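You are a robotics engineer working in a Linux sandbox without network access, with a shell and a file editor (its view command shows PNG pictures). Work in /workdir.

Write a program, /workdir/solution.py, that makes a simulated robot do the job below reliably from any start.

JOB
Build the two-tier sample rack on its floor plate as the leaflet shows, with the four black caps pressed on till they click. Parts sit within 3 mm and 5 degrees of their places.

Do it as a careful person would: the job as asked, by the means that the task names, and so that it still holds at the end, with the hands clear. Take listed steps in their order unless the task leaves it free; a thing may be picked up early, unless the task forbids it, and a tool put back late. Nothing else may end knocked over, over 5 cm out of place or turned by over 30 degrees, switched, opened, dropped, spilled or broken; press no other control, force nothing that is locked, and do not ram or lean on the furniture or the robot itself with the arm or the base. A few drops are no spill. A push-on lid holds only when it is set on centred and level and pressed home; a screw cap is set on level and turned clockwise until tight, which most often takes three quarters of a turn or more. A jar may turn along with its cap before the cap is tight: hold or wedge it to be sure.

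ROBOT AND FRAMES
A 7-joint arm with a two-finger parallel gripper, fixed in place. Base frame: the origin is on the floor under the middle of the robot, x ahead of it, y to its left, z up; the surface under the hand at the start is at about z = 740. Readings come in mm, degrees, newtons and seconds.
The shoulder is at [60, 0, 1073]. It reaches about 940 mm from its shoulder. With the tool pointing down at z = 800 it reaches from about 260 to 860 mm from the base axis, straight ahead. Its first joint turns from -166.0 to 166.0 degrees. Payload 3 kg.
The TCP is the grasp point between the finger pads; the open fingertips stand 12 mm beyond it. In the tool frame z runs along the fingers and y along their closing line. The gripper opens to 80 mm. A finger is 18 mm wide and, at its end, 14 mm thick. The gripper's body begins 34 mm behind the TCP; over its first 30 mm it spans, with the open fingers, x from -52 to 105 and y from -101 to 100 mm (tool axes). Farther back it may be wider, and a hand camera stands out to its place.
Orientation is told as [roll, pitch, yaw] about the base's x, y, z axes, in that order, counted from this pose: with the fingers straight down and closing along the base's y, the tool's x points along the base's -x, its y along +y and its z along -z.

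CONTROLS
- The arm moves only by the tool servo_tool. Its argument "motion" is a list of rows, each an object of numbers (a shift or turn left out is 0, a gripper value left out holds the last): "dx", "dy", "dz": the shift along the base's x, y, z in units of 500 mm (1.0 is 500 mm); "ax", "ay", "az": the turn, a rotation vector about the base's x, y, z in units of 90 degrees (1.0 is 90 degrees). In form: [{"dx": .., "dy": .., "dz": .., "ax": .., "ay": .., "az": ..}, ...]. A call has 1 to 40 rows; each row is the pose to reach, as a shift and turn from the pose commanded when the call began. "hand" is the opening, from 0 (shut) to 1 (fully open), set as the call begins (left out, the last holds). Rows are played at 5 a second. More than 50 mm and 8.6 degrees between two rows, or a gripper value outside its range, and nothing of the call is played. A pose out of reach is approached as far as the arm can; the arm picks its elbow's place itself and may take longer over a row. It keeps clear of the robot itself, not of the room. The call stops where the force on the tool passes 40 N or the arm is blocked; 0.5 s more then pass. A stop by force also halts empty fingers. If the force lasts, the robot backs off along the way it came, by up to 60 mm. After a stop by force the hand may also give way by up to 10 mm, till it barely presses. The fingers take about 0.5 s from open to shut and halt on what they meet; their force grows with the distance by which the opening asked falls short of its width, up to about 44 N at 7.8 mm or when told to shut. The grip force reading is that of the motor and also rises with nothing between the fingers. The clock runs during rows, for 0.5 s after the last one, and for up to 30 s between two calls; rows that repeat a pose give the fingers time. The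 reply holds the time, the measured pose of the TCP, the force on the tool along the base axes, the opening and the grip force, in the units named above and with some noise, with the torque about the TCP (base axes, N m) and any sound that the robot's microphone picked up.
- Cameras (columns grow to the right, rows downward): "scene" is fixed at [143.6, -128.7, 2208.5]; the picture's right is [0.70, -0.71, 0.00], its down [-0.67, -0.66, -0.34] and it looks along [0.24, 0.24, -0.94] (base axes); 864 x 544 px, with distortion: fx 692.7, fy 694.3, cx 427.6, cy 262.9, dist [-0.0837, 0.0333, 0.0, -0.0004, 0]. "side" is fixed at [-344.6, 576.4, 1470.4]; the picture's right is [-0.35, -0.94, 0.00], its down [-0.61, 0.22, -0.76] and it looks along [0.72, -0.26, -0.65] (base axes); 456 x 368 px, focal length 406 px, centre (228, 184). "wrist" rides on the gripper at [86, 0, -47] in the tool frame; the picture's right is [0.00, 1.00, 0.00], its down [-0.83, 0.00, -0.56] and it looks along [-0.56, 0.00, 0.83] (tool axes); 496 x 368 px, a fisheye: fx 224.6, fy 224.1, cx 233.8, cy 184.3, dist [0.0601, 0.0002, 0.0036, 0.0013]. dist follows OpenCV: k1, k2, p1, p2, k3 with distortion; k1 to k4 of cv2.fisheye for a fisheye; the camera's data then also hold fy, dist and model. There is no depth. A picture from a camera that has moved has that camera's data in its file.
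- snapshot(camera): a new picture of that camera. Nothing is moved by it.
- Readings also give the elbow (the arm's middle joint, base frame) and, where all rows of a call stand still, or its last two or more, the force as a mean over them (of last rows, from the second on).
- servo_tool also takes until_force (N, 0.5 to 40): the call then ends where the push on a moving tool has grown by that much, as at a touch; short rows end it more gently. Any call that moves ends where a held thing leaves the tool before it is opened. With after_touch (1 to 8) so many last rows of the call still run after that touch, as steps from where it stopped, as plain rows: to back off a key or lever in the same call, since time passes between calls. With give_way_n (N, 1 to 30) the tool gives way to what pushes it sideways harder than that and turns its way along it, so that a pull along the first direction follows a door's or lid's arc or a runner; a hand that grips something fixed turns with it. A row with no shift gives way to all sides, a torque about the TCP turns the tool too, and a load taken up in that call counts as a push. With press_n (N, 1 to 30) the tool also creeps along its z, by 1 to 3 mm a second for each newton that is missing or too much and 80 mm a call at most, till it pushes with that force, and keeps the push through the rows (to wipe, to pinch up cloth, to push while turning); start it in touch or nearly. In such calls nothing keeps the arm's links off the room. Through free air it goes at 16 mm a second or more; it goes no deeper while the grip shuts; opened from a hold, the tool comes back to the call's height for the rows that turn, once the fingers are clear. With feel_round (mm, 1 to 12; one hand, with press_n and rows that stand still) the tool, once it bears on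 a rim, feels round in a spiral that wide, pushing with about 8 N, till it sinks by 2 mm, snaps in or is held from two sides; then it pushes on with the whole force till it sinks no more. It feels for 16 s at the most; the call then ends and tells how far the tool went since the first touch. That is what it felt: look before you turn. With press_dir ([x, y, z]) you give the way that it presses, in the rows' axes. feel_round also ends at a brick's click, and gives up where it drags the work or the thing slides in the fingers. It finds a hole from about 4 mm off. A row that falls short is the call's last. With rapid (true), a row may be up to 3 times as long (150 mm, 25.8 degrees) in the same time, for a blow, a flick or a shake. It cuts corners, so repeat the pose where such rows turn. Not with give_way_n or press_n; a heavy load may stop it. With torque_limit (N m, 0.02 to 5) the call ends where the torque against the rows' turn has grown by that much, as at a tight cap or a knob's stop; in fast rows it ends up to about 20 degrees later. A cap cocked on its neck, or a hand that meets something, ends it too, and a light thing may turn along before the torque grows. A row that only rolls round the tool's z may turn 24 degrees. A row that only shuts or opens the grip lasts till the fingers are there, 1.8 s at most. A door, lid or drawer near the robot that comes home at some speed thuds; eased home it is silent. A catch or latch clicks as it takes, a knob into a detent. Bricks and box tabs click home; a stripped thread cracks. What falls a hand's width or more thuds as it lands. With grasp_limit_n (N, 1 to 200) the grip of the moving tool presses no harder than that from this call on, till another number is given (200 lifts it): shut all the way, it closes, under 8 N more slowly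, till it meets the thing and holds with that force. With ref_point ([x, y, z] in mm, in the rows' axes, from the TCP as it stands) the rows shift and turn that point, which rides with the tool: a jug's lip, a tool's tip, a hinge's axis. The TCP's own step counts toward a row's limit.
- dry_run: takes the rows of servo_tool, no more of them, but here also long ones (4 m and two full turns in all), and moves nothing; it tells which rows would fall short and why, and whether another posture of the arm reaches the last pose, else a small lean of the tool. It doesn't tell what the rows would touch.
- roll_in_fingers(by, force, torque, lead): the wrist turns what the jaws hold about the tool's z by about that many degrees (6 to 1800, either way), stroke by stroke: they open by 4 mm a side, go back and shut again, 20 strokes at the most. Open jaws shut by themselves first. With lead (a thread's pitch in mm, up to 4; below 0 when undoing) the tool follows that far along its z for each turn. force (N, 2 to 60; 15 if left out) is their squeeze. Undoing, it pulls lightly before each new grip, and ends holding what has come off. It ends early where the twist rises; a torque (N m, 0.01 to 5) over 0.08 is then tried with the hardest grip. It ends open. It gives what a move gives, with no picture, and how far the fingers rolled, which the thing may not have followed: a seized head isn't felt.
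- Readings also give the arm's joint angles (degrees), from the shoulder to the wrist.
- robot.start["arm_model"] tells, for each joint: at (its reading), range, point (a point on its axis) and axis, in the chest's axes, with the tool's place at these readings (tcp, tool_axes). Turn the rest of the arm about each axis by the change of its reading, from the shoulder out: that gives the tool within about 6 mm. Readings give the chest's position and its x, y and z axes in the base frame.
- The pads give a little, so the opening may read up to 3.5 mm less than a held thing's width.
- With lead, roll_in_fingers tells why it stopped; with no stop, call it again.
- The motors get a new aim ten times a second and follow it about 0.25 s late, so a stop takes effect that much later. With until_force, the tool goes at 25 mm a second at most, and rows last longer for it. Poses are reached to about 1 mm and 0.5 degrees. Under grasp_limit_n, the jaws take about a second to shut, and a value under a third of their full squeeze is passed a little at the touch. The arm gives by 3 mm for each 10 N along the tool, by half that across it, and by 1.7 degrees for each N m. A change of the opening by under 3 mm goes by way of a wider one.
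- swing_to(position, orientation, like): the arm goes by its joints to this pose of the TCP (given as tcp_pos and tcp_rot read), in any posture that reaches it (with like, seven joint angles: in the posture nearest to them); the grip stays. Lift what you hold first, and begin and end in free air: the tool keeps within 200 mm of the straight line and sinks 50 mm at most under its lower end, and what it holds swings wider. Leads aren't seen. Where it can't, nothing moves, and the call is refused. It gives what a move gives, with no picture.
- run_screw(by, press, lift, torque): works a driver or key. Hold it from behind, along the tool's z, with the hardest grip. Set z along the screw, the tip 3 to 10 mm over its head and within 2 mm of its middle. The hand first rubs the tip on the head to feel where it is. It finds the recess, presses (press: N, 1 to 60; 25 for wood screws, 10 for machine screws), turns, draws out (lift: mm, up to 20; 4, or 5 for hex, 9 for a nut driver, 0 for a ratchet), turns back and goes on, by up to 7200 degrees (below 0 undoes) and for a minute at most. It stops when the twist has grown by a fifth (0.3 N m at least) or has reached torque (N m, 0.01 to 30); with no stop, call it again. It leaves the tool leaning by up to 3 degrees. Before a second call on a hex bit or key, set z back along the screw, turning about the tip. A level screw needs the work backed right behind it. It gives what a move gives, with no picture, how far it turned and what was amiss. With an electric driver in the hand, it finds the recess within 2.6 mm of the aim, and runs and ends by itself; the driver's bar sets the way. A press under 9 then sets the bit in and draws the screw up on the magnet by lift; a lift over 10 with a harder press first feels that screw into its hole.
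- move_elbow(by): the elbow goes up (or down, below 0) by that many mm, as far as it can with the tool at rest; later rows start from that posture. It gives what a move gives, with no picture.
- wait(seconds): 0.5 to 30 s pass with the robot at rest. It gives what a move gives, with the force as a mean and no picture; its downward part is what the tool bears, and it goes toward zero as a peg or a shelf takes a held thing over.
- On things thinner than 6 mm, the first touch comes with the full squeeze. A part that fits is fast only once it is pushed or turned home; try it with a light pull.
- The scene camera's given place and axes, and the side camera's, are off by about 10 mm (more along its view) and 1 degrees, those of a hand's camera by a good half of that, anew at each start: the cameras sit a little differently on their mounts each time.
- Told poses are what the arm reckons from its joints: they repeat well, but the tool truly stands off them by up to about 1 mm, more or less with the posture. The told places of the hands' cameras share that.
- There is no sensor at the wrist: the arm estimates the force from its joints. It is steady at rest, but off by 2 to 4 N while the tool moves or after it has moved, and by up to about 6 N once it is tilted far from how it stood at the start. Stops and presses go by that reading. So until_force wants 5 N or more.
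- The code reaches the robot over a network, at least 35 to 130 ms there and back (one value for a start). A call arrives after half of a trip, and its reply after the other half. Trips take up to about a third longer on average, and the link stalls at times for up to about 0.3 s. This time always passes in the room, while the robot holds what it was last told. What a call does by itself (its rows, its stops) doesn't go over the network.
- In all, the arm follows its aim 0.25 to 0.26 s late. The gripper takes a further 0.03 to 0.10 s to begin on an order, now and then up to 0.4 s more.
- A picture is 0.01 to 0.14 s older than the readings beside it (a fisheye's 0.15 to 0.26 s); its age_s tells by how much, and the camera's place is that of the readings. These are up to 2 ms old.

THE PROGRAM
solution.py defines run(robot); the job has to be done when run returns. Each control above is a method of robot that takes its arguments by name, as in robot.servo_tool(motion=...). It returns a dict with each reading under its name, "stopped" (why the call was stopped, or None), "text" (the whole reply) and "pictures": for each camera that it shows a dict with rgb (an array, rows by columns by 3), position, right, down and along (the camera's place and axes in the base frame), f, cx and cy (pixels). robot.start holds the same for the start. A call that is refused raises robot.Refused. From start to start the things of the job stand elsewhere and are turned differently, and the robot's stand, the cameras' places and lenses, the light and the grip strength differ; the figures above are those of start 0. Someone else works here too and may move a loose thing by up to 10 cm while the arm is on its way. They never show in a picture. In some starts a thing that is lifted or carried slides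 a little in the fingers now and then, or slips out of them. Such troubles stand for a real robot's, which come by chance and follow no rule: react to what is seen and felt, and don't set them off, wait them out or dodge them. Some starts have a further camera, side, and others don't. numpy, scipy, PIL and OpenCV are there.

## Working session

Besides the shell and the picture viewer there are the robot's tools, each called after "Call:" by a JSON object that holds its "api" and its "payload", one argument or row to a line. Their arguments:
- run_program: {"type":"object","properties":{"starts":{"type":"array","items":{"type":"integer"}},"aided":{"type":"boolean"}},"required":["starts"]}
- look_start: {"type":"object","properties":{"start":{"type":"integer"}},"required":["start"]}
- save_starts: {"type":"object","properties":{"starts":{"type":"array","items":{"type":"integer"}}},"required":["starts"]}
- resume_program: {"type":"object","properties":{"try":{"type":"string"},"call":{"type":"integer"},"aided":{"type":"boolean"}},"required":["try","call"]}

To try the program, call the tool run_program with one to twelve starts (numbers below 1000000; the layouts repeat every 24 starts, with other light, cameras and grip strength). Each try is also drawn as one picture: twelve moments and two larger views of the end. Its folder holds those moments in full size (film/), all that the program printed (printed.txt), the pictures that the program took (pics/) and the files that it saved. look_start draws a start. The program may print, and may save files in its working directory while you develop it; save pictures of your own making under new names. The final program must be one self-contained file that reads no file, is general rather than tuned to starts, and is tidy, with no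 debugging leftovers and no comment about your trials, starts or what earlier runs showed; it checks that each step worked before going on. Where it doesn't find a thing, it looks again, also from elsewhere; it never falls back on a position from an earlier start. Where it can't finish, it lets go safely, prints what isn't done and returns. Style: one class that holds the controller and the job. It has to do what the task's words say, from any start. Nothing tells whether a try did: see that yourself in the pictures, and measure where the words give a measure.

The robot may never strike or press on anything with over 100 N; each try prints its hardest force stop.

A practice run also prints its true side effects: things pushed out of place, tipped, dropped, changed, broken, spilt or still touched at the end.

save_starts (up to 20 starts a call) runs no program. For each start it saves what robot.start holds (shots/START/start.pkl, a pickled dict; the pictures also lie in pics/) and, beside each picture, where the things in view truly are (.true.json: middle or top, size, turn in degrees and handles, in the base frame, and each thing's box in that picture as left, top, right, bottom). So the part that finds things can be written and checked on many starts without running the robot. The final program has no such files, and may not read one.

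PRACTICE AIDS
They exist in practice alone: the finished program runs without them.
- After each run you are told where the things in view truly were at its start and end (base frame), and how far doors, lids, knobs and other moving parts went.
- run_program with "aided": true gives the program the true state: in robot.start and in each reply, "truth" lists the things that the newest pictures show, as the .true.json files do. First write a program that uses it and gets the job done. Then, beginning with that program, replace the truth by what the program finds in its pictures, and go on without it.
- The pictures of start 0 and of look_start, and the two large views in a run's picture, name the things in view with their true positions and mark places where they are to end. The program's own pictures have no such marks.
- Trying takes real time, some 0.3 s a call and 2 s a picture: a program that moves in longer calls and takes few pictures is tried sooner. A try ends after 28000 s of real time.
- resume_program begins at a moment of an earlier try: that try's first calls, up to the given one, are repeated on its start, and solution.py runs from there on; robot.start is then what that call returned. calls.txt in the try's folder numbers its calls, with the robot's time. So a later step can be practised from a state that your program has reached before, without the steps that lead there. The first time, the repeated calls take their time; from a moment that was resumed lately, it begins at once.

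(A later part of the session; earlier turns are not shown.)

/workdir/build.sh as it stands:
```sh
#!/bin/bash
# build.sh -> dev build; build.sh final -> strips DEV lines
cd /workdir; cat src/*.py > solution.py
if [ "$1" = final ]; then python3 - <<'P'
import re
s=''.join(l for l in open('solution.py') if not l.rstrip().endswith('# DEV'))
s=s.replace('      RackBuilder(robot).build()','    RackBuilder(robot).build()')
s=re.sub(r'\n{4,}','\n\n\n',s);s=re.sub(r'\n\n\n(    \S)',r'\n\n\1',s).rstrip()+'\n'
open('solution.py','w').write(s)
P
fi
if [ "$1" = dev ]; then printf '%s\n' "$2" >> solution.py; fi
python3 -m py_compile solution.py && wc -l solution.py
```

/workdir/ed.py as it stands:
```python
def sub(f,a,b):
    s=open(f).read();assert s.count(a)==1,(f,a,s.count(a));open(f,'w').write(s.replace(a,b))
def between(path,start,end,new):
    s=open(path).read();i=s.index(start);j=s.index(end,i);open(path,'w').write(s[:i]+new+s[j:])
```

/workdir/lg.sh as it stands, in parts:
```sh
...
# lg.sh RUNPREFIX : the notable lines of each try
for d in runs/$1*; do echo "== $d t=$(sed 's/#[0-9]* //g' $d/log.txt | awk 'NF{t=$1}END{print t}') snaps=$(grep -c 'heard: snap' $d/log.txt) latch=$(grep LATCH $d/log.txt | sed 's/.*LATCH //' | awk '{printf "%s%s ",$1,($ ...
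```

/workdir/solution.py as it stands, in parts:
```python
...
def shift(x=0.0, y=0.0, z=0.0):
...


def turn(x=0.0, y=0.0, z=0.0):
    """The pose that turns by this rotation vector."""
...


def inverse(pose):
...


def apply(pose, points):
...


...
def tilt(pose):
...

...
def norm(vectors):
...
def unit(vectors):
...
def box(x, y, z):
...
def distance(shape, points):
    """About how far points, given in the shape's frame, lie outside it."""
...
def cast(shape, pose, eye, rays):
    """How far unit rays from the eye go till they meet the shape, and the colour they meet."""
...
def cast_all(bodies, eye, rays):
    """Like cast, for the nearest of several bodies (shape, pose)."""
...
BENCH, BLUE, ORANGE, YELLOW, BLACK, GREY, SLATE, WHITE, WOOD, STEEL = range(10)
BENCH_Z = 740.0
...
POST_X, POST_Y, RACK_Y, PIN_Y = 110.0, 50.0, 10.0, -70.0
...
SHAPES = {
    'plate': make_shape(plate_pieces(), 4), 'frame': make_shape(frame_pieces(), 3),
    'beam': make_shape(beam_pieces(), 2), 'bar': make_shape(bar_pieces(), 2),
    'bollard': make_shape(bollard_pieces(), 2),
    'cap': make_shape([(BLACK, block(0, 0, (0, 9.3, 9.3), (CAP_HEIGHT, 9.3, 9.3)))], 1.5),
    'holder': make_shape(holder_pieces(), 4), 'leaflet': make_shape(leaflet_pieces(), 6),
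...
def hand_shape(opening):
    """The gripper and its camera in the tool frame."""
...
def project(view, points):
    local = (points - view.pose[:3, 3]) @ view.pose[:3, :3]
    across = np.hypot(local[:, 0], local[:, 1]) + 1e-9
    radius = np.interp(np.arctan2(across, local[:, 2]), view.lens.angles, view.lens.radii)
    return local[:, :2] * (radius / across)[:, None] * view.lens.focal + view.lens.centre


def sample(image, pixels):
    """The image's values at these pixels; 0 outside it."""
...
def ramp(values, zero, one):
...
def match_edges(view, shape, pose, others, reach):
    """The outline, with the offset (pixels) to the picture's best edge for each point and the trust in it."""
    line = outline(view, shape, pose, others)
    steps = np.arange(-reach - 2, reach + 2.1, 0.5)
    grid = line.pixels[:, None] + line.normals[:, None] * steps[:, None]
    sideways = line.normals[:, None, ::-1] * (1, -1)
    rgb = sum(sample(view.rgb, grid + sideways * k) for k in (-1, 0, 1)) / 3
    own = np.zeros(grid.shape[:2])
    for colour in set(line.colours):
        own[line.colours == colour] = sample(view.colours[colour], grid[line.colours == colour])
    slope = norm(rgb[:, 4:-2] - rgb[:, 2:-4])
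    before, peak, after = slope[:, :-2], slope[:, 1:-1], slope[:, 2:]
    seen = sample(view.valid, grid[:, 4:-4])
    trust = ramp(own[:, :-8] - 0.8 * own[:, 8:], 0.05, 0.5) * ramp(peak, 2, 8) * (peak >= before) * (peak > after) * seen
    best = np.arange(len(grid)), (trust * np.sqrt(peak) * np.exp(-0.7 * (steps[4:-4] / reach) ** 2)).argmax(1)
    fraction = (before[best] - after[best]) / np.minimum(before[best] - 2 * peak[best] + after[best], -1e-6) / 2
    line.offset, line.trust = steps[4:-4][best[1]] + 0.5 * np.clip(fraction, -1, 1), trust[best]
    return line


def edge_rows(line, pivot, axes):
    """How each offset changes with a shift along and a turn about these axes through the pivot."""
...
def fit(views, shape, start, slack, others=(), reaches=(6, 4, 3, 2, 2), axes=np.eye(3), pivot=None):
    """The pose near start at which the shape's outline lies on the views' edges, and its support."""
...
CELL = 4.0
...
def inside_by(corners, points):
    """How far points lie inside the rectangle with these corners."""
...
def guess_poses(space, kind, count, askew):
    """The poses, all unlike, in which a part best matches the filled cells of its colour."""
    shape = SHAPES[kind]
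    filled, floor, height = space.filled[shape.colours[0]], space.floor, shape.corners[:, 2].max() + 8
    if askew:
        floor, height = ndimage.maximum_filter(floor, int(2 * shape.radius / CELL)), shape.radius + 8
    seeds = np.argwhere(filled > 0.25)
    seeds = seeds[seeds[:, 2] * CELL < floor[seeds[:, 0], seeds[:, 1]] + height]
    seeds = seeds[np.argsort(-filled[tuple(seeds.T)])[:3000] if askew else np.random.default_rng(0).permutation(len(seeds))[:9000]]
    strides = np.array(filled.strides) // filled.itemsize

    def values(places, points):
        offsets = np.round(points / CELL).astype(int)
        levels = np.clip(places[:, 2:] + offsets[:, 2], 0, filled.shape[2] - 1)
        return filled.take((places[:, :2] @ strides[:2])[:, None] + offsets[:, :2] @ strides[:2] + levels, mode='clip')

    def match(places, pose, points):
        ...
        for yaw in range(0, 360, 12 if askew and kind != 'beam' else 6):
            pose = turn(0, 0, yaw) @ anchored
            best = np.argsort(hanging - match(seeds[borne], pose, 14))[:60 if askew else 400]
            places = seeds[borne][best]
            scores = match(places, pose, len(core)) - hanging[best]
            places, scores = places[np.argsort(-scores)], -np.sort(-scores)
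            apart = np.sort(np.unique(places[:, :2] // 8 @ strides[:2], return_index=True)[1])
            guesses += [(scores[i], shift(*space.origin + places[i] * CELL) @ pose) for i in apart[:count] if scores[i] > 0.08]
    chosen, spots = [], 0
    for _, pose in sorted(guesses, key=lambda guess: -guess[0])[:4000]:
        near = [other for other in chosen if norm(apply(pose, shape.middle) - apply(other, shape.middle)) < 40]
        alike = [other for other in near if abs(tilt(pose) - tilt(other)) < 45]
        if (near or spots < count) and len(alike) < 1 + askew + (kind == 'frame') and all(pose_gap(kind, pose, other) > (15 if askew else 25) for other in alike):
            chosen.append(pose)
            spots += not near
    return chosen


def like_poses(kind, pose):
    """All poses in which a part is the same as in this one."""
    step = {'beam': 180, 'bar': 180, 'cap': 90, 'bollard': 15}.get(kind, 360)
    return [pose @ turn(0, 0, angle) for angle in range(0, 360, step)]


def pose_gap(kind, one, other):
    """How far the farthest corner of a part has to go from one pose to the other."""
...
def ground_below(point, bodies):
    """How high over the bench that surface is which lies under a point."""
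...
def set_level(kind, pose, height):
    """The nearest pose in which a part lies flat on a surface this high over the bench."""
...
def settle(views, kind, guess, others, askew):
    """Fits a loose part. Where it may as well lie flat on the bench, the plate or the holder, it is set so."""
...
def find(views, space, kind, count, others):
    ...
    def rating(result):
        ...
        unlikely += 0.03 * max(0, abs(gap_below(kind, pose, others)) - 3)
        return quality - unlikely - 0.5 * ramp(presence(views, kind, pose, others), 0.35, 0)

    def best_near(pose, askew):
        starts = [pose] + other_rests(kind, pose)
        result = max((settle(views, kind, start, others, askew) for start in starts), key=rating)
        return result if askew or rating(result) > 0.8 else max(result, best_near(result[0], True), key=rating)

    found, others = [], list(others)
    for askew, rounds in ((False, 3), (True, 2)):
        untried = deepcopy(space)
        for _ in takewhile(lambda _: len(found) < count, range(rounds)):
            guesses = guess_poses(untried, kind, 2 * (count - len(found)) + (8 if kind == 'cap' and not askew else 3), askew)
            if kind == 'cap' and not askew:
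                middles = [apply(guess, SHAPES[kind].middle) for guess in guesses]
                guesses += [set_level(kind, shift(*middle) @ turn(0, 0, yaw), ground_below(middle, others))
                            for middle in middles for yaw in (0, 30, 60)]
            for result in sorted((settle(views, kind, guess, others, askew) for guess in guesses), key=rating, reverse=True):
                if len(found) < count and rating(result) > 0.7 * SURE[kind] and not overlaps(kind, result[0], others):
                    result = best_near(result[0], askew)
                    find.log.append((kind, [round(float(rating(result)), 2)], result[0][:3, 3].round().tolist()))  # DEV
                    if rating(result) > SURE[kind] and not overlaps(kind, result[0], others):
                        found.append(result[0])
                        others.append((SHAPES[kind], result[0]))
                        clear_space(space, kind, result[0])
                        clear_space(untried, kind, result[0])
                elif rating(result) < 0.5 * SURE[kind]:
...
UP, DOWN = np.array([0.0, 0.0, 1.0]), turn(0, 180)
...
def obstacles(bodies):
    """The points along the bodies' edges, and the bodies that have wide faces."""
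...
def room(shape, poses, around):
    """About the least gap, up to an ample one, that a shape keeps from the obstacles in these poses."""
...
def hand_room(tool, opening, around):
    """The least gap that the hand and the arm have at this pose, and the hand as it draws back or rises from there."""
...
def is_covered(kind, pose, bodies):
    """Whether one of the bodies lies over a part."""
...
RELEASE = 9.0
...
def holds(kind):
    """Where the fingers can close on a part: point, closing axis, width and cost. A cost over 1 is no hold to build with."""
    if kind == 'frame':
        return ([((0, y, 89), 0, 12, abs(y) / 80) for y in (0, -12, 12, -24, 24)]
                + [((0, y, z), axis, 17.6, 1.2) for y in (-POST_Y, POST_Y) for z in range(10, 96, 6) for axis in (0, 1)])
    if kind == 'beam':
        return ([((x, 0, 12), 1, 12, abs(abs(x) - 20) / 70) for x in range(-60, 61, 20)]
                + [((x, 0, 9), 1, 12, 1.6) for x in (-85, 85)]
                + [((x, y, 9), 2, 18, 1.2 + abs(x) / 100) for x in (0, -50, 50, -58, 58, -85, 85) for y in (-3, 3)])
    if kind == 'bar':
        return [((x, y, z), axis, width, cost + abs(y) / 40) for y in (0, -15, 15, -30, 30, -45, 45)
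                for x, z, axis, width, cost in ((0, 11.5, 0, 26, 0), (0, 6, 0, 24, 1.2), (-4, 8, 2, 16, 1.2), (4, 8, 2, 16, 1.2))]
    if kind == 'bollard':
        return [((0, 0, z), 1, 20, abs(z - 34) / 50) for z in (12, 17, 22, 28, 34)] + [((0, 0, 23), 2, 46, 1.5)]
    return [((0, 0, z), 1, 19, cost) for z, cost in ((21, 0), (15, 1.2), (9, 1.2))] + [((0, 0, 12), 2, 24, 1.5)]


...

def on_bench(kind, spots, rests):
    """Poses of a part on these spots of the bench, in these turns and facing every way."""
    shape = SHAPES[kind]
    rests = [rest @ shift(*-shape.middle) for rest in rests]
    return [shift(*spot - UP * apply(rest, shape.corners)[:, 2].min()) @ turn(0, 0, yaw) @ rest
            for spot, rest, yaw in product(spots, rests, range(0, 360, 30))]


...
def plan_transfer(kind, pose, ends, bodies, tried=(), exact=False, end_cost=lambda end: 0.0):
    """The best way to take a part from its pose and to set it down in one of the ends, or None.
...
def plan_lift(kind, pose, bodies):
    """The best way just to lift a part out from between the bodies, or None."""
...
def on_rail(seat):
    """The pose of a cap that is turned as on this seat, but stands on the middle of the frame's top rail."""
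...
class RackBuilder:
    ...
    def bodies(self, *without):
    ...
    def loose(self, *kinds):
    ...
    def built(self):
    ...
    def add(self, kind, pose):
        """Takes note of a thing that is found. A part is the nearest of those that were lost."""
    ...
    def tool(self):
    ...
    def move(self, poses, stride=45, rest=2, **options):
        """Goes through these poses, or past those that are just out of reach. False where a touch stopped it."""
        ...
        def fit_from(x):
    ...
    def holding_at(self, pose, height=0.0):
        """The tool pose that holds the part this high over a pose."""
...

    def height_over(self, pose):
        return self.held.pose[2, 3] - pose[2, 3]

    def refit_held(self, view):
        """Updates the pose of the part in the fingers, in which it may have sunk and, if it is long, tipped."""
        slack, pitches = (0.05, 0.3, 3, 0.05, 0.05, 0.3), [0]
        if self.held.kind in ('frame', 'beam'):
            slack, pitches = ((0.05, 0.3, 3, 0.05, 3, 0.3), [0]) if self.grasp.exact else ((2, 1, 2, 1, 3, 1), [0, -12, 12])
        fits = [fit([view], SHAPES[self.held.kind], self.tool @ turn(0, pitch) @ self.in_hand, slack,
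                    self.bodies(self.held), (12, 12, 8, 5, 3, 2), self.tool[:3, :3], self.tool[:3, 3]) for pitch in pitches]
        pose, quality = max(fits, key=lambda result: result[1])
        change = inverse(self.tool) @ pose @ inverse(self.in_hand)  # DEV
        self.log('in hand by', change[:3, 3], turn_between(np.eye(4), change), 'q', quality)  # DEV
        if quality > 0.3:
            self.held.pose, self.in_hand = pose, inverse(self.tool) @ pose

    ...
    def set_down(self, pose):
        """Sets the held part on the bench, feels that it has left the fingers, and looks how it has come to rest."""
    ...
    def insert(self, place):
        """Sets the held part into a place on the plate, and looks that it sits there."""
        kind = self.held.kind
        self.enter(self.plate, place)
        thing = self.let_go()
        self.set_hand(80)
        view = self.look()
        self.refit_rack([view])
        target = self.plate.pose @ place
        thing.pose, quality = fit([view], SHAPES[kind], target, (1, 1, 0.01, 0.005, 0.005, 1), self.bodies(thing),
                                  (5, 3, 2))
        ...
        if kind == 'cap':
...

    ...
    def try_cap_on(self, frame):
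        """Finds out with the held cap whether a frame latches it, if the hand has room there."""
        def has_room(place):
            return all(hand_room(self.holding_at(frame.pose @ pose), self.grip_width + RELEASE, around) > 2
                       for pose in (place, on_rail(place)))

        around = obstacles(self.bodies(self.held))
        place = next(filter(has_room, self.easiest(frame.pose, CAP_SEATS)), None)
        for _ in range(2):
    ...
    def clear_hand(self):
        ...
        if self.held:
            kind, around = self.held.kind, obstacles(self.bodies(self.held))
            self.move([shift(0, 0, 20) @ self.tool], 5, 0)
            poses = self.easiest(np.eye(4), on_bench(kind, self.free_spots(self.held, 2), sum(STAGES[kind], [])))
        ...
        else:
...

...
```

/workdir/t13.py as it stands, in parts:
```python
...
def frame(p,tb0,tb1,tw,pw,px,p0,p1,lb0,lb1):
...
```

```bash
cd /workdir && ./build.sh final && grep -n "" src/*.py | grep -v "# DEV$" | awk -F: '{l=$0; sub(/^[^:]*:[^:]*:/,"",l); if (length(l)>120) print $1":"$2": "l}'; python3 - <<'E'
import ast,re
s=open('/workdir/solution.py').read();t=ast.parse(s)
names=set()
for n in ast.walk(t):
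    if isinstance(n,ast.FunctionDef): names.add(n.name)
    if isinstance(n,ast.Name) and isinstance(n.ctx,ast.Store): names.add(n.id)
    if isinstance(n,ast.Attribute) and isinstance(n.ctx,ast.Store): names.add(n.attr)
    if isinstance(n,ast.alias): names.add(n.asname or n.name)
print([n for n in names if len(re.findall(r'\b'+n+r'\b',s))<2])
E
python3 -m pyflakes solution.py 2>&1 | head
```

```text
1979 solution.py
src/b_parts.py:46:         skins += [box((-13, 13), (42 * side, 56 * side), (13.3, 13.5)), box((12 * side, 12.5 * side), (-42, 42), (0.2, 15.8))]
src/b_parts.py:86:     'frame': [turn(0, pitch) @ turn(roll) for pitch in range(-75, 76, 15) for roll in range(0, 360, 15 + abs(pitch) // 5)],
src/c_view.py:60:     return SimpleNamespace(lens=lens, pose=pose, rgb=rgb, valid=valid.astype(np.float32), colours=classify(rgb, lens.bench))
src/d_colour.py:28:     match[GREY] = ramp(bluer, 0.12, 0.2) * ramp(cool - warm, 0.12, 0.02) * ramp(light, -1.3, -0.6) * ramp(warm, 0.2, 0.1)
src/e_fit.py:45:     trust = ramp(own[:, :-8] - 0.8 * own[:, 8:], 0.05, 0.5) * ramp(peak, 2, 8) * (peak >= before) * (peak > after) * seen
src/e_fit.py:109:         rows = np.block([[-edge_rows(line, view.pose[:3, 3], view.pose[:3, :3]), edge_rows(line, plate[:3, 3], np.eye(3))]
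src/f_find.py:125:     seeds = seeds[np.argsort(-filled[tuple(seeds.T)])[:3000] if askew else np.random.default_rng(0).permutation(len(seeds))[:9000]]
src/f_find.py:152:             guesses += [(scores[i], shift(*space.origin + places[i] * CELL) @ pose) for i in apart[:count] if scores[i] > 0.08]
src/f_find.py:157:         if (near or spots < count) and len(alike) < 1 + askew + (kind == 'frame') and all(pose_gap(kind, pose, other) > (15 if askew else 25) for other in alike):
src/f_find.py:178:     return min([points[:, 2].min() - BENCH_Z] + [distance(shape, apply(inverse(at), points)).min() for shape, at in others])
src/f_find.py:261:         (depth, own), (behind, other) = (cast_all(bodies, eye, unit(points - eye)) for bodies in ([(SHAPES[kind], pose)], others))
src/f_find.py:288:             guesses = guess_poses(untried, kind, 2 * (count - len(found)) + (8 if kind == 'cap' and not askew else 3), askew)
src/f_find.py:293:             for result in sorted((settle(views, kind, guess, others, askew) for guess in guesses), key=rating, reverse=True):
src/g_plan.py:161:     """Where the fingers can close on a part: point, closing axis, width and cost. A cost over 1 is no hold to build with."""
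src/g_plan.py:164:                 + [((0, y, z), axis, 17.6, 1.2) for y in (-POST_Y, POST_Y) for z in range(10, 96, 6) for axis in (0, 1)])
src/g_plan.py:171:                 for x, z, axis, width, cost in ((0, 11.5, 0, 26, 0), (0, 6, 0, 24, 1.2), (-4, 8, 2, 16, 1.2), (4, 8, 2, 16, 1.2))]
src/g_plan.py:183:     for (point, axis, width, cost), flip, lean, back in product(holds(kind), (0, 180), range(0, 360, 15), range(0, 13, 3)):
src/g_plan.py:186:         layers = pad + np.outer([1.5 - width / 2, width / 2 - 1.5, -0.6 - width / 2, width / 2 + 0.6], (0, 1, 0))[:, None]
src/g_plan.py:189:             openings = [width + spare for spare in (18, 10) if room(hand_shape(round(width + spare)), [pose], part) > 1.5]
src/g_plan.py:191:                 found.append(SimpleNamespace(pose=pose, width=width, openings=openings, exact=cost < 1 and tilt(pose) > 148,
src/g_plan.py:212:     above = (tilt(tools) > 118) & ((tools[..., 2, :3] @ hand_shape(20).corners.T).min(-1) + tools[..., 2, 3] > BENCH_Z + 2)
src/g_plan.py:225:     takes, puts = (np.array(poses)[:, None] @ [grasp.pose for grasp in options] for poses in (like_poses(kind, pose), ends))
src/g_plan.py:228:              + (abs(take_twist[:, None] - put_twist) + abs(put_twist - MID_YAW)) / 900 + tilt(np.array(ends))[:, None] / 20)
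src/g_plan.py:274:     return None if is_covered(kind, pose, bodies) else plan_transfer(kind, pose, like_poses(kind, shift(0, 0, 1) @ pose), bodies)
src/g_plan.py:289:     """A way to draw a flat part under the fingertips to where it can be lifted, or None: the tool's pose and the pull."""
src/g_plan.py:316:     """The heights that a travelling hand has to clear, in cells of 10 mm round the robot. A loose frame may have been moved."""
src/h_job.py:379:         """Lifts the part that was just taken. A beam leaves the rack sideways, as its ends would catch under the caps."""
src/h_job.py:406:             slack, pitches = ((0.05, 0.3, 3, 0.05, 3, 0.3), [0]) if self.grasp.exact else ((2, 1, 2, 1, 3, 1), [0, -12, 12])
src/h_job.py:408:                     self.bodies(self.held), (12, 12, 8, 5, 3, 2), self.tool[:3, :3], self.tool[:3, 3]) for pitch in pitches]
src/h_job.py:520:         """Slips the held cap onto a spigot of a loose frame, too lightly to click, and gives how far over home it rests.
src/h_job.py:594:             return inside_by(self.bench, points).min() > 30 and norm(points[:, None] - self.clutter).min(initial=99) > 20
src/h_job.py:625:         """Draws a flat part to where it can be taken, under the tips of the shut fingers. False where that is no help."""
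src/h_job.py:656:         beside, alone = (plan_lift(thing.kind, thing.pose, self.bodies(*self.loose(), *gone)) for gone in ([], self.built()))
src/h_job.py:766:             fitting = (pose for pose in poses if hand_room(self.holding_at(pose), self.grip_width + RELEASE, around) > 2)
['__init__', 'run']
python3.13: No module named pyflakes
```

```bash
cd /workdir && cat > p3.py <<'E'
from ed import *
b,c,d,e,f,g,h=['src/%s.py'%n for n in 'b_parts c_view d_colour e_fit f_find g_plan h_job'.split()]
sub(b,"(13.3, 13.5)), box((12 * side","(13.3, 13.5)),\n                  box((12 * side")
sub(b,"for pitch in range(-75, 76, 15) for roll","for pitch in range(-75, 76, 15)\n              for roll")
sub(c,"valid=valid.astype(np.float32), colours=","valid=valid.astype(np.float32),\n                           colours=")
sub(c,"""    across = np.hypot(local[:, 0], local[:, 1]) + 1e-9
    radius = np.interp(np.arctan2(across, local[:, 2]), view.lens.angles, view.lens.radii)
    return local[:, :2] * (radius / across)""","""    aside = np.hypot(local[:, 0], local[:, 1]) + 1e-9
    radius = np.interp(np.arctan2(aside, local[:, 2]), view.lens.angles, view.lens.radii)
    return local[:, :2] * (radius / aside)""")
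sub(d,"""    match[GREY] = ramp(bluer, 0.12, 0.2) * ramp(cool - warm, 0.12, 0.02) * ramp(light, -1.3, -0.6) * ramp(warm, 0.2, 0.1)
    match[WHITE] = ramp(bluer, 0.08, 0.16) * ramp(cool - warm, 0, -0.1) * ramp(light, -1.2, -0.5) * ramp(warm, 0.2, 0.1)
""","""    match[GREY] = ramp(bluer, 0.12, 0.2) * ramp(cool - warm, 0.12, 0.02) * ramp(light, -1.3, -0.6)
    match[WHITE] = ramp(bluer, 0.08, 0.16) * ramp(cool - warm, 0, -0.1) * ramp(light, -1.2, -0.5)
    match[[GREY, WHITE]] *= ramp(warm, 0.2, 0.1)
""")
sub(e,"""    seen = sample(view.valid, grid[:, 4:-4])
    trust = ramp(own[:, :-8] - 0.8 * own[:, 8:], 0.05, 0.5) * ramp(peak, 2, 8) * (peak >= before) * (peak > after) * seen
""","""    trust = ramp(own[:, :-8] - 0.8 * own[:, 8:], 0.05, 0.5) * ramp(peak, 2, 8) * (peak >= before) * (peak > after)
    trust *= sample(view.valid, grid[:, 4:-4])
""")
sub(e,"""view.pose[:3, :3]), edge_rows(line, plate[:3, 3], np.eye(3))]
                         for view, line in zip(views, lines)])""","""view.pose[:3, :3]),
                          edge_rows(line, plate[:3, 3], np.eye(3))] for view, line in zip(views, lines)])""")
sub(f,"""    seeds = seeds[np.argsort(-filled[tuple(seeds.T)])[:3000] if askew else np.random.default_rng(0).permutation(len(seeds))[:9000]]
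""","""    if askew:
        seeds = seeds[np.argsort(-filled[tuple(seeds.T)])[:3000]]
    else:
        seeds = seeds[np.random.default_rng(0).permutation(len(seeds))[:9000]]
""")
sub(f,"* CELL) @ pose) for i in apart[:count] if scores[i] > 0.08]","* CELL) @ pose)\n                        for i in apart[:count] if scores[i] > 0.08]")
between(f,"    chosen, spots = [], 0\n","def like_poses","""    guesses.sort(key=lambda guess: -guess[0])
    return unlike_poses(kind, [pose for _, pose in guesses[:4000]], count, askew)


def unlike_poses(kind, poses, count, askew):
    \"\"\"The first of the poses that differ from each other, a few on each of up to count spots.\"\"\"
    chosen, spots = [], 0
    middle, most, least_gap = SHAPES[kind].middle, 1 + askew + (kind == 'frame'), 15 if askew else 25
    for pose in poses:
        near = [other for other in chosen if norm(apply(pose, middle) - apply(other, middle)) < 40]
        alike = [other for other in near if abs(tilt(pose) - tilt(other)) < 45]
        if (near or spots < count) and len(alike) < most:
            if all(pose_gap(kind, pose, other) > least_gap for other in alike):
                chosen.append(pose)
                spots += not near
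    return chosen


""")
sub(f,"""    return min([points[:, 2].min() - BENCH_Z] + [distance(shape, apply(inverse(at), points)).min() for shape, at in others])
""","""    gaps = [distance(shape, apply(inverse(at), points)).min() for shape, at in others]
    return min(gaps + [points[:, 2].min() - BENCH_Z])
""")
sub(f,"""        (depth, own), (behind, other) = (cast_all(bodies, eye, unit(points - eye)) for bodies in ([(SHAPES[kind], pose)], others))
""","""        depth, own = cast(SHAPES[kind], pose, eye, unit(points - eye))
        behind, other = cast_all(others, eye, unit(points - eye))
""")
between(f,"    found, others = [], list(others)\n","                if len(found) < count and rating(result) > 0.7","""    def rough_fits(cells, askew):
        small = kind == 'cap' and not askew
        guesses = guess_poses(cells, kind, 2 * (count - len(found)) + (8 if small else 3), askew)
        middles = [apply(guess, SHAPES[kind].middle) for guess in guesses if small]
        guesses += [set_level(kind, shift(*middle) @ turn(0, 0, yaw), ground_below(middle, others))
                    for middle in middles for yaw in (0, 30, 60)]
        return sorted((settle(views, kind, guess, others, askew) for guess in guesses), key=rating, reverse=True)

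    found, others = [], list(others)
    for askew, rounds in ((False, 3), (True, 2)):
        untried = deepcopy(space)
        for _ in takewhile(lambda _: len(found) < count, range(rounds)):
            for result in rough_fits(untried, askew):
""")
sub(g,'''point, closing axis, width and cost. A cost over 1 is no hold to build with."""''','''point, closing axis, width and cost (over 1: no hold to build with)."""''')
sub(g,"17.6, 1.2) for y in (-POST_Y, POST_Y) for z in range(10, 96, 6) for axis in (0, 1)])","17.6, 1.2)\n                   for y in (-POST_Y, POST_Y) for z in range(10, 96, 6) for axis in (0, 1)])")
sub(g,"""        return [((x, y, z), axis, width, cost + abs(y) / 40) for y in (0, -15, 15, -30, 30, -45, 45)
                for x, z, axis, width, cost in ((0, 11.5, 0, 26, 0), (0, 6, 0, 24, 1.2), (-4, 8, 2, 16, 1.2), (4, 8, 2, 16, 1.2))]
""","""        sections = (0, 11.5, 0, 26, 0), (0, 6, 0, 24, 1.2), (-4, 8, 2, 16, 1.2), (4, 8, 2, 16, 1.2)
        return [((x, y, z), axis, width, cost + abs(y) / 40)
                for y in (0, -15, 15, -30, 30, -45, 45) for x, z, axis, width, cost in sections]
""")
between(g,"    for (point, axis, width, cost), flip, lean, back in product(","def on_bench","""    ways = product(holds(kind), (0, 180), range(0, 360, 15), range(0, 13, 3))
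    for (point, axis, width, cost), flip, lean, back in ways:
        closing = [turn(0, 0, 90), turn(), turn(90)][axis] @ turn(0, 0, flip)
        pose = shift(*point) @ closing @ turn(0, lean) @ DOWN @ shift(0, 0, -back)
        layers = [pad + (0, side * (width / 2 + depth), 0) for depth in (-1.5, 0.6) for side in (-1, 1)]
        shares = (distance(shape, apply(pose, np.vstack(layers))) < 0).reshape(4, -1).mean(1)
        if shares[:2].min() > 0.2 and not shares[2:].any():
            openings = [wide for wide in (width + 18, width + 10) if room(hand_shape(round(wide)), [pose], part) > 1.5]
            if width + 10 in openings:
                found.append(SimpleNamespace(
                    pose=pose, width=width, openings=openings, exact=cost < 1 and tilt(pose) > 148,
                    cost=cost + back / 30 + ramp(shares[:2].min(), 0.5, 0.1)))
    return found


""")
sub(g,"""    above = (tilt(tools) > 118) & ((tools[..., 2, :3] @ hand_shape(20).corners.T).min(-1) + tools[..., 2, 3] > BENCH_Z + 2)
""","""    lowest = (tools[..., 2, :3] @ hand_shape(20).corners.T).min(-1) + tools[..., 2, 3]
    above = (tilt(tools) > 118) & (lowest > BENCH_Z + 2)
""")
sub(g,"""    takes, puts = (np.array(poses)[:, None] @ [grasp.pose for grasp in options] for poses in (like_poses(kind, pose), ends))
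""","""    starts, ends = np.array(like_poses(kind, pose)), np.array(ends)
    takes, puts = (poses[:, None] @ [grasp.pose for grasp in options] for poses in (starts, ends))
""")
sub(g,"tilt(np.array(ends))[:, None] / 20)","tilt(ends)[:, None] / 20)")
sub(g,"""    return None if is_covered(kind, pose, bodies) else plan_transfer(kind, pose, like_poses(kind, shift(0, 0, 1) @ pose), bodies)
""","""    ends = like_poses(kind, shift(0, 0, 1) @ pose)
    return None if is_covered(kind, pose, bodies) else plan_transfer(kind, pose, ends, bodies)
""")
sub(g,'''"""A way to draw a flat part under the fingertips to where it can be lifted, or None: the tool's pose and the pull."""''','''"""The tool's pose and the pull that draw a flat part under the fingertips to where it can be lifted, or None."""''')
sub(g,'''"""The heights that a travelling hand has to clear, in cells of 10 mm round the robot. A loose frame may have been moved."""''','''"""The heights that a travelling hand has to clear, in cells of 10 mm. A loose frame is given a wide berth."""''')
sub(h,'''"""Lifts the part that was just taken. A beam leaves the rack sideways, as its ends would catch under the caps."""''','''"""Lifts the part in the hand. A beam leaves the rack sideways, as its ends would catch under the caps."""''')
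between(h,"        slack, pitches = (0.05, 0.3, 3, 0.05, 0.05, 0.3), [0]\n","        change = inverse(self.tool) @ pose","""        def fit_from(pitch):
            return fit([view], SHAPES[self.held.kind], self.tool @ turn(0, pitch) @ self.in_hand, slack,
                       self.bodies(self.held), (12, 12, 8, 5, 3, 2), self.tool[:3, :3], self.tool[:3, 3])

        long = self.held.kind in ('frame', 'beam')
        slack, pitches = (0.05, 0.3, 3, 0.05, 3 if long else 0.05, 0.3), [0]
        if long and not self.grasp.exact:
            slack, pitches = (2, 1, 2, 1, 3, 1), [0, -12, 12]
        pose, quality = max(map(fit_from, pitches), key=lambda result: result[1])
""")
sub(h,'''"""Slips the held cap onto a spigot of a loose frame, too lightly to click, and gives how far over home it rests.
''','''"""Slips the held cap onto a loose frame's spigot, too lightly to click, and gives how far over home it rests.
''')
sub(h,"""            return inside_by(self.bench, points).min() > 30 and norm(points[:, None] - self.clutter).min(initial=99) > 20
""","""            gap = norm(points[:, None] - self.clutter).min(initial=np.inf)
            return inside_by(self.bench, points).min() > 30 and gap > 20
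""")
sub(h,'''"""Draws a flat part to where it can be taken, under the tips of the shut fingers. False where that is no help."""''','''"""Draws a flat part under the shut fingers' tips to where it can be taken. False where that is no help."""''')
sub(h,"""        beside, alone = (plan_lift(thing.kind, thing.pose, self.bodies(*self.loose(), *gone)) for gone in ([], self.built()))
""","""        beside = plan_lift(thing.kind, thing.pose, self.bodies(*self.loose()))
        alone = plan_lift(thing.kind, thing.pose, self.bodies(*self.loose(), *self.built()))
""")
sub(h,"""            fitting = (pose for pose in poses if hand_room(self.holding_at(pose), self.grip_width + RELEASE, around) > 2)
            self.set_down(next(fitting, poses[0]))
""","""            self.set_down(next(filter(self.can_let_go, poses), poses[0]))
""")
sub(h,"""            kind, around = self.held.kind, obstacles(self.bodies(self.held))
            self.move([shift(0, 0, 20)""","""            kind = self.held.kind
            self.move([shift(0, 0, 20)""")
sub(h,"""        def has_room(place):
            return all(hand_room(self.holding_at(frame.pose @ pose), self.grip_width + RELEASE, around) > 2
                       for pose in (place, on_rail(place)))

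        around = obstacles(self.bodies(self.held))
""","""        def has_room(seat):
            return self.can_let_go(frame.pose @ seat) and self.can_let_go(frame.pose @ on_rail(seat))

""")
sub(h,"""    def height_over(self, pose):
""","""    def can_let_go(self, pose):
        \"\"\"Whether the hand has room to open when it holds the part in this pose.\"\"\"
        return hand_room(self.holding_at(pose), self.grip_width + RELEASE, obstacles(self.bodies(self.held))) > 2

    def height_over(self, pose):
""")
E
python3 p3.py && ./build.sh final && awk 'length>120' solution.py; python3 t27.py 2>&1 | cut -c1-200 | tail -8
```

```text
2013 solution.py
['bollard']
 351 found bollard [615.0, -34.6, 750.0] 90.0 rack 41.69
 351 missing {}
None 3.5144641399383545
(np.float64(10.19), array([647.29, 345.63, 750.  ]), 90, array([533.1 ,  -3.71, 756.  ,   0.  ,  -0.  , -86.66]), array([681.64,  28.54, 756.  ,   0.  ,  -0.  ,   1.46]), 46) namespace(tool=array([[ -
       [  0.06,   1.  ,  -0.  , -34.48],
       [ -0.  ,   0.  ,  -1.  , 772.  ],
       [  0.  ,   0.  ,   0.  ,   1.  ]]), pull=array([-120.,    0.,    0.]), cost=np.float64(7.80636943661783))
```

```bash
cd /workdir && rm -rf src_v5 && cp -r src src_v5 && ./build.sh dev "DEV.limit=3000"
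```

```text
2077 solution.py
```

Call:
{"api": "run_program", "payload": {
  "starts": [48,56,69,70,52,53],
  "aided": false
}}

```text
start 48: the program ran to its end; ended at 1064 s after 530 calls; force stops 0; side effects: none; picture: runs/032_start48/film.png
truly, at the start (base frame, mm): rack floor plate middle [526.0, 314.0, 756.0], turned -51.0 degrees; end frame middle [389.0, 481.0, 815.0], turned -45.0 degrees; end frame middle [345.0, 525.0, 815.0], turned -45.0 degrees; rack beam middle [341.0, 284.0, 751.0], turned -35.0 degrees; rack beam middle [506.0, 115.0, 751.0], turned -35.0 degrees; deck bar middle [779.0, 253.0, 748.0], turned 76.0 degrees; deck bar middle [746.0, 133.0, 748.0], turned -128.0 degrees; deck bar middle [693.0, -84.0, 748.0], turned -28.0 degrees; end frame middle [156.0, 388.0, 800.0], turned 56.0 degrees; end frame middle [354.0, 649.0, 808.0], turned 126.0 degrees; rack beam middle [312.0, 241.0, 751.0], turned -44.0 degrees; rack beam middle [484.0, 33.0, 751.0], turned -47.0 degrees; deck bar middle [737.0, -168.0, 748.0], turned -31.0 degrees; deck bar middle [668.0, 32.0, 748.0], turned 172.0 degrees; deck bar middle [874.0, 0.0, 748.0], turned -176.0 degrees; guard bollard middle [546.0, 475.0, 763.0], turned -49.0 degrees
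truly, at the end (base frame, mm): rack floor plate middle [526.0, 314.0, 756.0], turned -51.0 degrees; end frame middle [469.0, 401.0, 811.0], turned -51.0 degrees; end frame middle [598.0, 240.0, 811.0], turned 129.0 degrees; rack beam middle [495.0, 289.0, 830.0], turned -51.0 degrees; rack beam middle [496.0, 290.0, 930.0], turned -51.0 degrees; deck bar middle [534.0, 321.0, 831.0], turned 129.0 degrees; deck bar middle [497.0, 367.0, 831.0], turned -51.0 degrees; deck bar middle [535.0, 321.0, 931.0], turned -50.0 degrees; end frame middle [470.0, 402.0, 911.0], turned -51.0 degrees; end frame middle [598.0, 241.0, 911.0], turned 129.0 degrees; rack beam middle [573.0, 352.0, 830.0], turned -51.0 degrees; rack beam middle [573.0, 352.0, 930.0], turned -51.0 degrees; deck bar middle [498.0, 366.0, 931.0], turned -50.0 degrees; deck bar middle [569.0, 276.0, 831.0], turned 129.0 degrees; deck bar middle [571.0, 277.0, 931.0], turned 129.0 degrees; guard bollard middle [403.0, 356.0, 774.0], turned -22.0 degrees
Setback: a beam is not seen in its place.
Setback: no beam can be got at.
The rack is built.

start 56: the program ran to its end; ended at 886 s after 479 calls; force stops 0; side effects: none; picture: runs/032_start56/film.png
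truly, at the start (base frame, mm): rack floor plate middle [563.0, -186.0, 756.0], turned 90.0 degrees; end frame middle [538.0, -3.0, 815.0], turned 93.0 degrees; end frame middle [565.0, 77.0, 815.0], turned -90.0 degrees; rack beam middle [404.0, -96.0, 751.0], turned -75.0 degrees; rack beam middle [331.0, -612.0, 751.0], turned 69.0 degrees; deck bar middle [679.0, -455.0, 748.0], turned 105.0 degrees; deck bar middle [619.0, -392.0, 748.0], turned -94.0 degrees; deck bar middle [691.0, -575.0, 748.0], turned 69.0 degrees; end frame middle [405.0, 188.0, 800.0], turned 163.0 degrees; end frame middle [499.0, 258.0, 808.0], turned 43.0 degrees; rack beam middle [331.0, -180.0, 751.0], turned 90.0 degrees; rack beam middle [419.0, -398.0, 751.0], turned -26.0 degrees; deck bar middle [480.0, -506.0, 748.0], turned -84.0 degrees; deck bar middle [452.0, -559.0, 748.0], turned -89.0 degrees; deck bar middle [556.0, -624.0, 748.0], turned 83.0 degrees; guard bollard middle [688.0, 5.0, 763.0], turned -166.0 degrees
truly, at the end (base frame, mm): rack floor plate middle [563.0, -186.0, 756.0], turned 90.0 degrees; end frame middle [554.0, -290.0, 811.0], turned 90.0 degrees; end frame middle [553.0, -83.0, 811.0], turned -90.0 degrees; rack beam middle [603.0, -187.0, 930.0], turned -90.0 degrees; rack beam middle [503.0, -187.0, 930.0], turned 90.0 degrees; deck bar middle [555.0, -187.0, 831.0], turned 90.0 degrees; deck bar middle [554.0, -244.0, 831.0], turned -90.0 degrees; deck bar middle [554.0, -130.0, 931.0], turned 91.0 degrees; end frame middle [553.0, -289.0, 911.0], turned 90.0 degrees; end frame middle [553.0, -84.0, 911.0], turned -90.0 degrees; rack beam middle [504.0, -187.0, 830.0], turned 90.0 degrees; rack beam middle [603.0, -187.0, 830.0], turned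 90.0 degrees; deck bar middle [554.0, -129.0, 831.0], turned -90.0 degrees; deck bar middle [552.0, -187.0, 931.0], turned -90.0 degrees; deck bar middle [553.0, -245.0, 931.0], turned 90.0 degrees; guard bollard middle [633.0, -76.0, 774.0], turned -164.0 degrees
The rack is built.

start 69: the program ran to its end; ended at 854 s after 439 calls; force stops 0; side effects: none; picture: runs/032_start69/film.png
truly, at the start (base frame, mm): rack floor plate middle [580.0, -91.0, 756.0], turned -78.0 degrees; end frame middle [510.0, 158.0, 815.0], turned 175.0 degrees; end frame middle [582.0, 367.0, 800.0], turned -69.0 degrees; rack beam middle [424.0, -2.0, 751.0], turned -86.0 degrees; rack beam middle [401.0, -224.0, 751.0], turned -80.0 degrees; deck bar middle [535.0, -289.0, 748.0], turned 105.0 degrees; deck bar middle [700.0, -463.0, 748.0], turned -36.0 degrees; deck bar middle [578.0, -510.0, 748.0], turned 8.0 degrees; end frame middle [665.0, 142.0, 800.0], turned 176.0 degrees; end frame middle [319.0, 232.0, 800.0], turned -9.0 degrees; rack beam middle [360.0, -10.0, 751.0], turned -78.0 degrees; rack beam middle [312.0, -235.0, 751.0], turned -80.0 degrees; deck bar middle [381.0, -410.0, 748.0], turned -77.0 degrees; deck bar middle [574.0, -375.0, 748.0], turned 112.0 degrees; deck bar middle [431.0, -534.0, 748.0], turned -165.0 degrees; guard bollard middle [406.0, 156.0, 763.0], turned 106.0 degrees
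truly, at the end (base frame, mm): rack floor plate middle [580.0, -91.0, 756.0], turned -78.0 degrees; end frame middle [611.0, -190.0, 811.0], turned 102.0 degrees; end frame middle [569.0, 13.0, 811.0], turned -78.0 degrees; rack beam middle [541.0, -99.0, 930.0], turned -79.0 degrees; rack beam middle [541.0, -98.0, 830.0], turned -78.0 degrees; deck bar middle [602.0, -146.0, 931.0], turned 101.0 degrees; deck bar middle [579.0, -33.0, 931.0], turned -79.0 degrees; deck bar middle [591.0, -89.0, 931.0], turned 101.0 degrees; end frame middle [570.0, 12.0, 911.0], turned -78.0 degrees; end frame middle [610.0, -191.0, 911.0], turned 102.0 degrees; rack beam middle [638.0, -78.0, 830.0], turned -78.0 degrees; rack beam middle [639.0, -80.0, 930.0], turned -79.0 degrees; deck bar middle [602.0, -145.0, 831.0], turned -78.0 degrees; deck bar middle [590.0, -89.0, 831.0], turned 102.0 degrees; deck bar middle [578.0, -32.0, 831.0], turned -78.0 degrees; guard bollard middle [489.0, 3.0, 774.0], turned 107.0 degrees
The rack is built.

start 70: the program ran to its end; ended at 1101 s after 539 calls; force stops 0; side effects: none; picture: runs/032_start70/film.png
truly, at the start (base frame, mm): rack floor plate middle [521.0, 435.0, 756.0], turned 135.0 degrees; end frame middle [65.0, 676.0, 800.0], turned 170.0 degrees; end frame middle [377.0, 406.0, 800.0], turned 45.0 degrees; rack beam middle [275.0, 438.0, 751.0], turned -46.0 degrees; rack beam middle [481.0, 238.0, 751.0], turned -18.0 degrees; deck bar middle [676.0, 295.0, 748.0], turned -54.0 degrees; deck bar middle [720.0, 251.0, 748.0], turned -43.0 degrees; deck bar middle [843.0, 253.0, 748.0], turned -25.0 degrees; end frame middle [252.0, 575.0, 808.0], turned 83.0 degrees; end frame middle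 [238.0, 764.0, 808.0], turned 76.0 degrees; rack beam middle [113.0, 485.0, 751.0], turned -61.0 degrees; rack beam middle [384.0, 167.0, 751.0], turned -48.0 degrees; deck bar middle [617.0, 109.0, 748.0], turned 146.0 degrees; deck bar middle [675.0, -7.0, 748.0], turned 5.0 degrees; deck bar middle [766.0, 102.0, 748.0], turned -62.0 degrees; guard bollard middle [270.0, 373.0, 763.0], turned -33.0 degrees
truly, at the end (base frame, mm): rack floor plate middle [521.0, 435.0, 756.0], turned 135.0 degrees; end frame middle [442.0, 501.0, 811.0], turned -45.0 degrees; end frame middle [588.0, 354.0, 811.0], turned 135.0 degrees; rack beam middle [552.0, 463.0, 830.0], turned -45.0 degrees; rack beam middle [480.0, 392.0, 830.0], turned -45.0 degrees; deck bar middle [516.0, 428.0, 831.0], turned -45.0 degrees; deck bar middle [557.0, 387.0, 931.0], turned -44.0 degrees; deck bar middle [477.0, 470.0, 931.0], turned -45.0 degrees; end frame middle [443.0, 501.0, 911.0], turned -45.0 degrees; end frame middle [588.0, 354.0, 911.0], turned 134.0 degrees; rack beam middle [552.0, 463.0, 930.0], turned -45.0 degrees; rack beam middle [480.0, 393.0, 930.0], turned -45.0 degrees; deck bar middle [557.0, 387.0, 831.0], turned 135.0 degrees; deck bar middle [476.0, 469.0, 831.0], turned -45.0 degrees; deck bar middle [517.0, 428.0, 931.0], turned -45.0 degrees; guard bollard middle [494.0, 563.0, 774.0], turned -36.0 degrees
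Setback: the fingers missed a bar.
The rack is built.

start 52: the program ran to its end; ended at 1534 s after 602 calls; force stops 0; side effects: none; picture: runs/032_start52/film.png
truly, at the start (base frame, mm): rack floor plate middle [591.0, 325.0, 756.0], turned -43.0 degrees; end frame middle [527.0, 434.0, 766.0], turned 123.0 degrees; end frame middle [505.0, 610.0, 808.0], turned -76.0 degrees; rack beam middle [391.0, 337.0, 751.0], turned -40.0 degrees; rack beam middle [523.0, 133.0, 751.0], turned 87.0 degrees; deck bar middle [800.0, 184.0, 748.0], turned 32.0 degrees; deck bar middle [651.0, -4.0, 748.0], turned -18.0 degrees; deck bar middle [758.0, 123.0, 748.0], turned 52.0 degrees; end frame middle [345.0, 552.0, 808.0], turned -118.0 degrees; end frame middle [318.0, 721.0, 800.0], turned -17.0 degrees; rack beam middle [369.0, 271.0, 751.0], turned -49.0 degrees; rack beam middle [324.0, 240.0, 751.0], turned 131.0 degrees; deck bar middle [920.0, 68.0, 748.0], turned 7.0 degrees; deck bar middle [725.0, -55.0, 748.0], turned 148.0 degrees; deck bar middle [824.0, -25.0, 748.0], turned 49.0 degrees; guard bollard middle [422.0, 398.0, 763.0], turned -130.0 degrees
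truly, at the end (base frame, mm): rack floor plate middle [591.0, 325.0, 756.0], turned -43.0 degrees; end frame middle [673.0, 261.0, 811.0], turned 137.0 degrees; end frame middle [523.0, 403.0, 811.0], turned -44.0 degrees; rack beam middle [632.0, 368.0, 830.0], turned -43.0 degrees; rack beam middle [564.0, 295.0, 830.0], turned 136.0 degrees; deck bar middle [597.0, 331.0, 831.0], turned 137.0 degrees; deck bar middle [639.0, 292.0, 831.0], turned -43.0 degrees; deck bar middle [556.0, 371.0, 831.0], turned 137.0 degrees; end frame middle [673.0, 260.0, 911.0], turned 136.0 degrees; end frame middle [523.0, 403.0, 911.0], turned -44.0 degrees; rack beam middle [632.0, 367.0, 930.0], turned -43.0 degrees; rack beam middle [563.0, 294.0, 930.0], turned 136.0 degrees; deck bar middle [938.0, 131.0, 748.0], turned 8.0 degrees; deck bar middle [597.0, 331.0, 931.0], turned 137.0 degrees; deck bar middle [555.0, 369.0, 931.0], turned 137.0 degrees; guard bollard middle [463.0, 350.0, 774.0], turned -141.0 degrees
Setback: no bar can be got at.
Setback: no bar can be got at.
Setback: no bar can be got at.
Setback: no bar can be got at.
Setback: no bar can be got at.
Setback: no bar can be got at.
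Setback: no bar can be got at.
Setback: no bar can be got at.
Setback: no bar can be got at.
Setback: no bar can be got at.
Setback: no bar can be got at.
Setback: no bar can be got at.
Setback: no bar can be got at.
Setback: no bar can be got at.
Setback: no bar can be got at.
Not done: 1 x bar, 4 x cap

start 53: the program ran to its end; ended at 1133 s after 522 calls; force stops 0; side effects: none; picture: runs/032_start53/film.png
truly, at the start (base frame, mm): rack floor plate middle [528.0, 342.0, 756.0], turned 143.0 degrees; end frame middle [416.0, 541.0, 808.0], turned -101.0 degrees; end frame middle [79.0, 641.0, 800.0], turned -41.0 degrees; rack beam middle [286.0, 338.0, 751.0], turned -44.0 degrees; rack beam middle [452.0, 166.0, 751.0], turned -42.0 degrees; deck bar middle [667.0, 205.0, 748.0], turned -44.0 degrees; deck bar middle [686.0, 97.0, 748.0], turned -36.0 degrees; deck bar middle [711.0, -36.0, 748.0], turned -166.0 degrees; end frame middle [127.0, 559.0, 754.0], turned -147.0 degrees; end frame middle [222.0, 713.0, 800.0], turned 119.0 degrees; rack beam middle [263.0, 307.0, 751.0], turned -45.0 degrees; rack beam middle [413.0, 109.0, 751.0], turned 120.0 degrees; deck bar middle [599.0, -89.0, 748.0], turned 52.0 degrees; deck bar middle [584.0, 29.0, 748.0], turned -139.0 degrees; deck bar middle [865.0, 158.0, 748.0], turned -51.0 degrees; guard bollard middle [46.0, 549.0, 763.0], turned 151.0 degrees
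truly, at the end (base frame, mm): rack floor plate middle [528.0, 342.0, 756.0], turned 143.0 degrees; end frame middle [605.0, 272.0, 811.0], turned 143.0 degrees; end frame middle [439.0, 396.0, 811.0], turned -37.0 degrees; rack beam middle [492.0, 294.0, 930.0], turned -37.0 degrees; rack beam middle [493.0, 294.0, 830.0], turned -37.0 degrees; deck bar middle [522.0, 335.0, 831.0], turned -37.0 degrees; deck bar middle [569.0, 301.0, 931.0], turned -37.0 degrees; deck bar middle [523.0, 336.0, 931.0], turned 143.0 degrees; end frame middle [439.0, 396.0, 911.0], turned -37.0 degrees; end frame middle [605.0, 272.0, 911.0], turned 143.0 degrees; rack beam middle [552.0, 375.0, 930.0], turned -37.0 degrees; rack beam middle [552.0, 374.0, 830.0], turned 143.0 degrees; deck bar middle [476.0, 370.0, 831.0], turned 144.0 degrees; deck bar middle [569.0, 301.0, 831.0], turned -37.0 degrees; deck bar middle [477.0, 369.0, 931.0], turned -36.0 degrees; guard bollard middle [482.0, 464.0, 774.0], turned -16.0 degrees
Setback: a beam is not where it was.
The rack is built.
```

```bash
cd /workdir; N=12 ./lg.sh 032; grep -n "DRAG" -B2 -A12 runs/032_start52/log.txt | sed -E 's/(#[0-9]+ )+(#[0-9]+ )/\2/'| cut -c1-260 | head -50
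```

```text
== runs/032_start48 t=1064 snaps=4 latch=1.4 0.0 1.2  The rack is built.
  55 DRAG bar [824, -0.6, 772, 0.2, -20, 30] [-25, 0.0, 0.0]
 196 aside frame None [101, 586, 740] 0.0
 679 felt [2.7, 6.2, 1.4] [4.9, 2.0, 8.9]
 686 TROUBLE a beam is not seen in its place 
 707 found beam [599, 381, 735] 1.04 rack 38
 707 TROUBLE no beam can be got at 
 760 found beam [492, 286, 926] 3.56 rack 2.69
== runs/032_start52 t=1510 snaps=0 latch=1.3 0.2 1.2  Not done: 1 x bar, 4 x cap
  54 found frame [487, 479, 759] 90 rack 11
 100 found frame [487, 478, 759] 90 rack 11
 100 aside frame None [195, 496, 740] 0.0
 138 DRAG bar [855, 3.7, 771, -19, -30, 150] [-80, 0.0, 0.0]
 185 found bar [937, 130, 740] 0.0 rack 277
 258 aside frame None [775, -92, 740] 0.0
 284 aside frame None [340, 471, 740] 0.0
 912 TROUBLE no bar can be got at 
#96  948 found bar [937, 130, 740] 0.0 rack 277
 948 TROUBLE no bar can be got at 
#101  991 found bar [937, 130, 740] 0.0 rack 276
 991 TROUBLE no bar can be got at 
== runs/032_start53 t=1133 snaps=4 latch=-0.3 1.3 0.1  The rack is built.
  51 found frame [177, 592, 748] 78 rack 341
#26  169 found frame [177, 592, 749] 78 rack 341
 169 aside frame None [764, 76, 740] 0.0
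 209 aside frame None [147, 540, 740] 0.0
 368 aside bar None [271, 422, 740] 0.0
 531 TROUBLE a beam is not where it was 
 554 found beam [417, 165, 740] 0.0 rack 147
== runs/032_start56 t=886 snaps=4 latch=1.1 0.0 1.2  The rack is built.
 143 aside frame None [685, 293, 740] 0.0
 294 aside bar None [387, -458, 740] 0.0
== runs/032_start69 t=854 snaps=4 latch=-0.4 -0.1  The rack is built.
 529 felt [-0.5, -1.8, 0.3] [-8.8, -1.0, 3.2]
== runs/032_start70 t=1101 snaps=4 latch=1.2 1.3  The rack is built.
 145 aside frame None [755, -9.5, 740] 0.0
 176 aside frame None [755, 182, 740] 0.0
 306 aside bar None [489, 179, 740] 0.0
 527 aside frame None [244, 463, 740] 0.0
 618 aside frame None [629, 133, 740] 0.0
 657 aside bar None [746, -13, 740] 0.0
 855 TROUBLE the fingers missed a bar 
#93  875 found bar [650, 1.4, 740] 0.0 rack 326
20-#23  138 refit frame None [196.2, 496.5, 740.0] by 0.62 q 0.81
21- 138 aside bar None None None
22: 138 DRAG bar [855.1, 3.7, 771.5, -19.6, -30.3, 150.8] [-80.0, 0.0, 0.0]
23-#24  148 refit bar None [919.5, 68.3, 740.0] by 1.4 q 0.98
24-#26  177 swung 42.69 to 1.3 [7.6, 37.5, -0.3, 84.6, -0.7, 57.2, 24.8] in 1.3
25-#28  185 swung 37.7 to -2.5 [4.7, 49.4, 1.2, 66.7, -11.6, 53.1, -136.7] in 1.4
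26-#29  185 refit bar None [842.4, 67.9, 740.0] by 0.0 q 0.0
27- 185 found bar [937.3, 130.5, 740.0] 0.0 rack 277.93
28- 185 missing {}
29- 185 aside bar None None None
30- 185 PICK bollard tilt 0.0 [537.7, 47.8, 774.0, 0.0, -0.0, 38.9] grasp [0.0, 0.0, 34.0] open 38 cost 0.11
31-#30  202 refit bollard None [421.7, 398.0, 740.0] by 0.28 q 0.57
32- 208 width 19.6 off [-0.4, -0.1, 0.5] [-0.5, -2.7, -0.3]
33-#31  212 in hand by [0.0, -0.0, -0.7] [0.0, -0.0, 0.0] q 0.69
34- 212 rack by [0.4, 0.4, -0.0] -0.1 q 0.67
```

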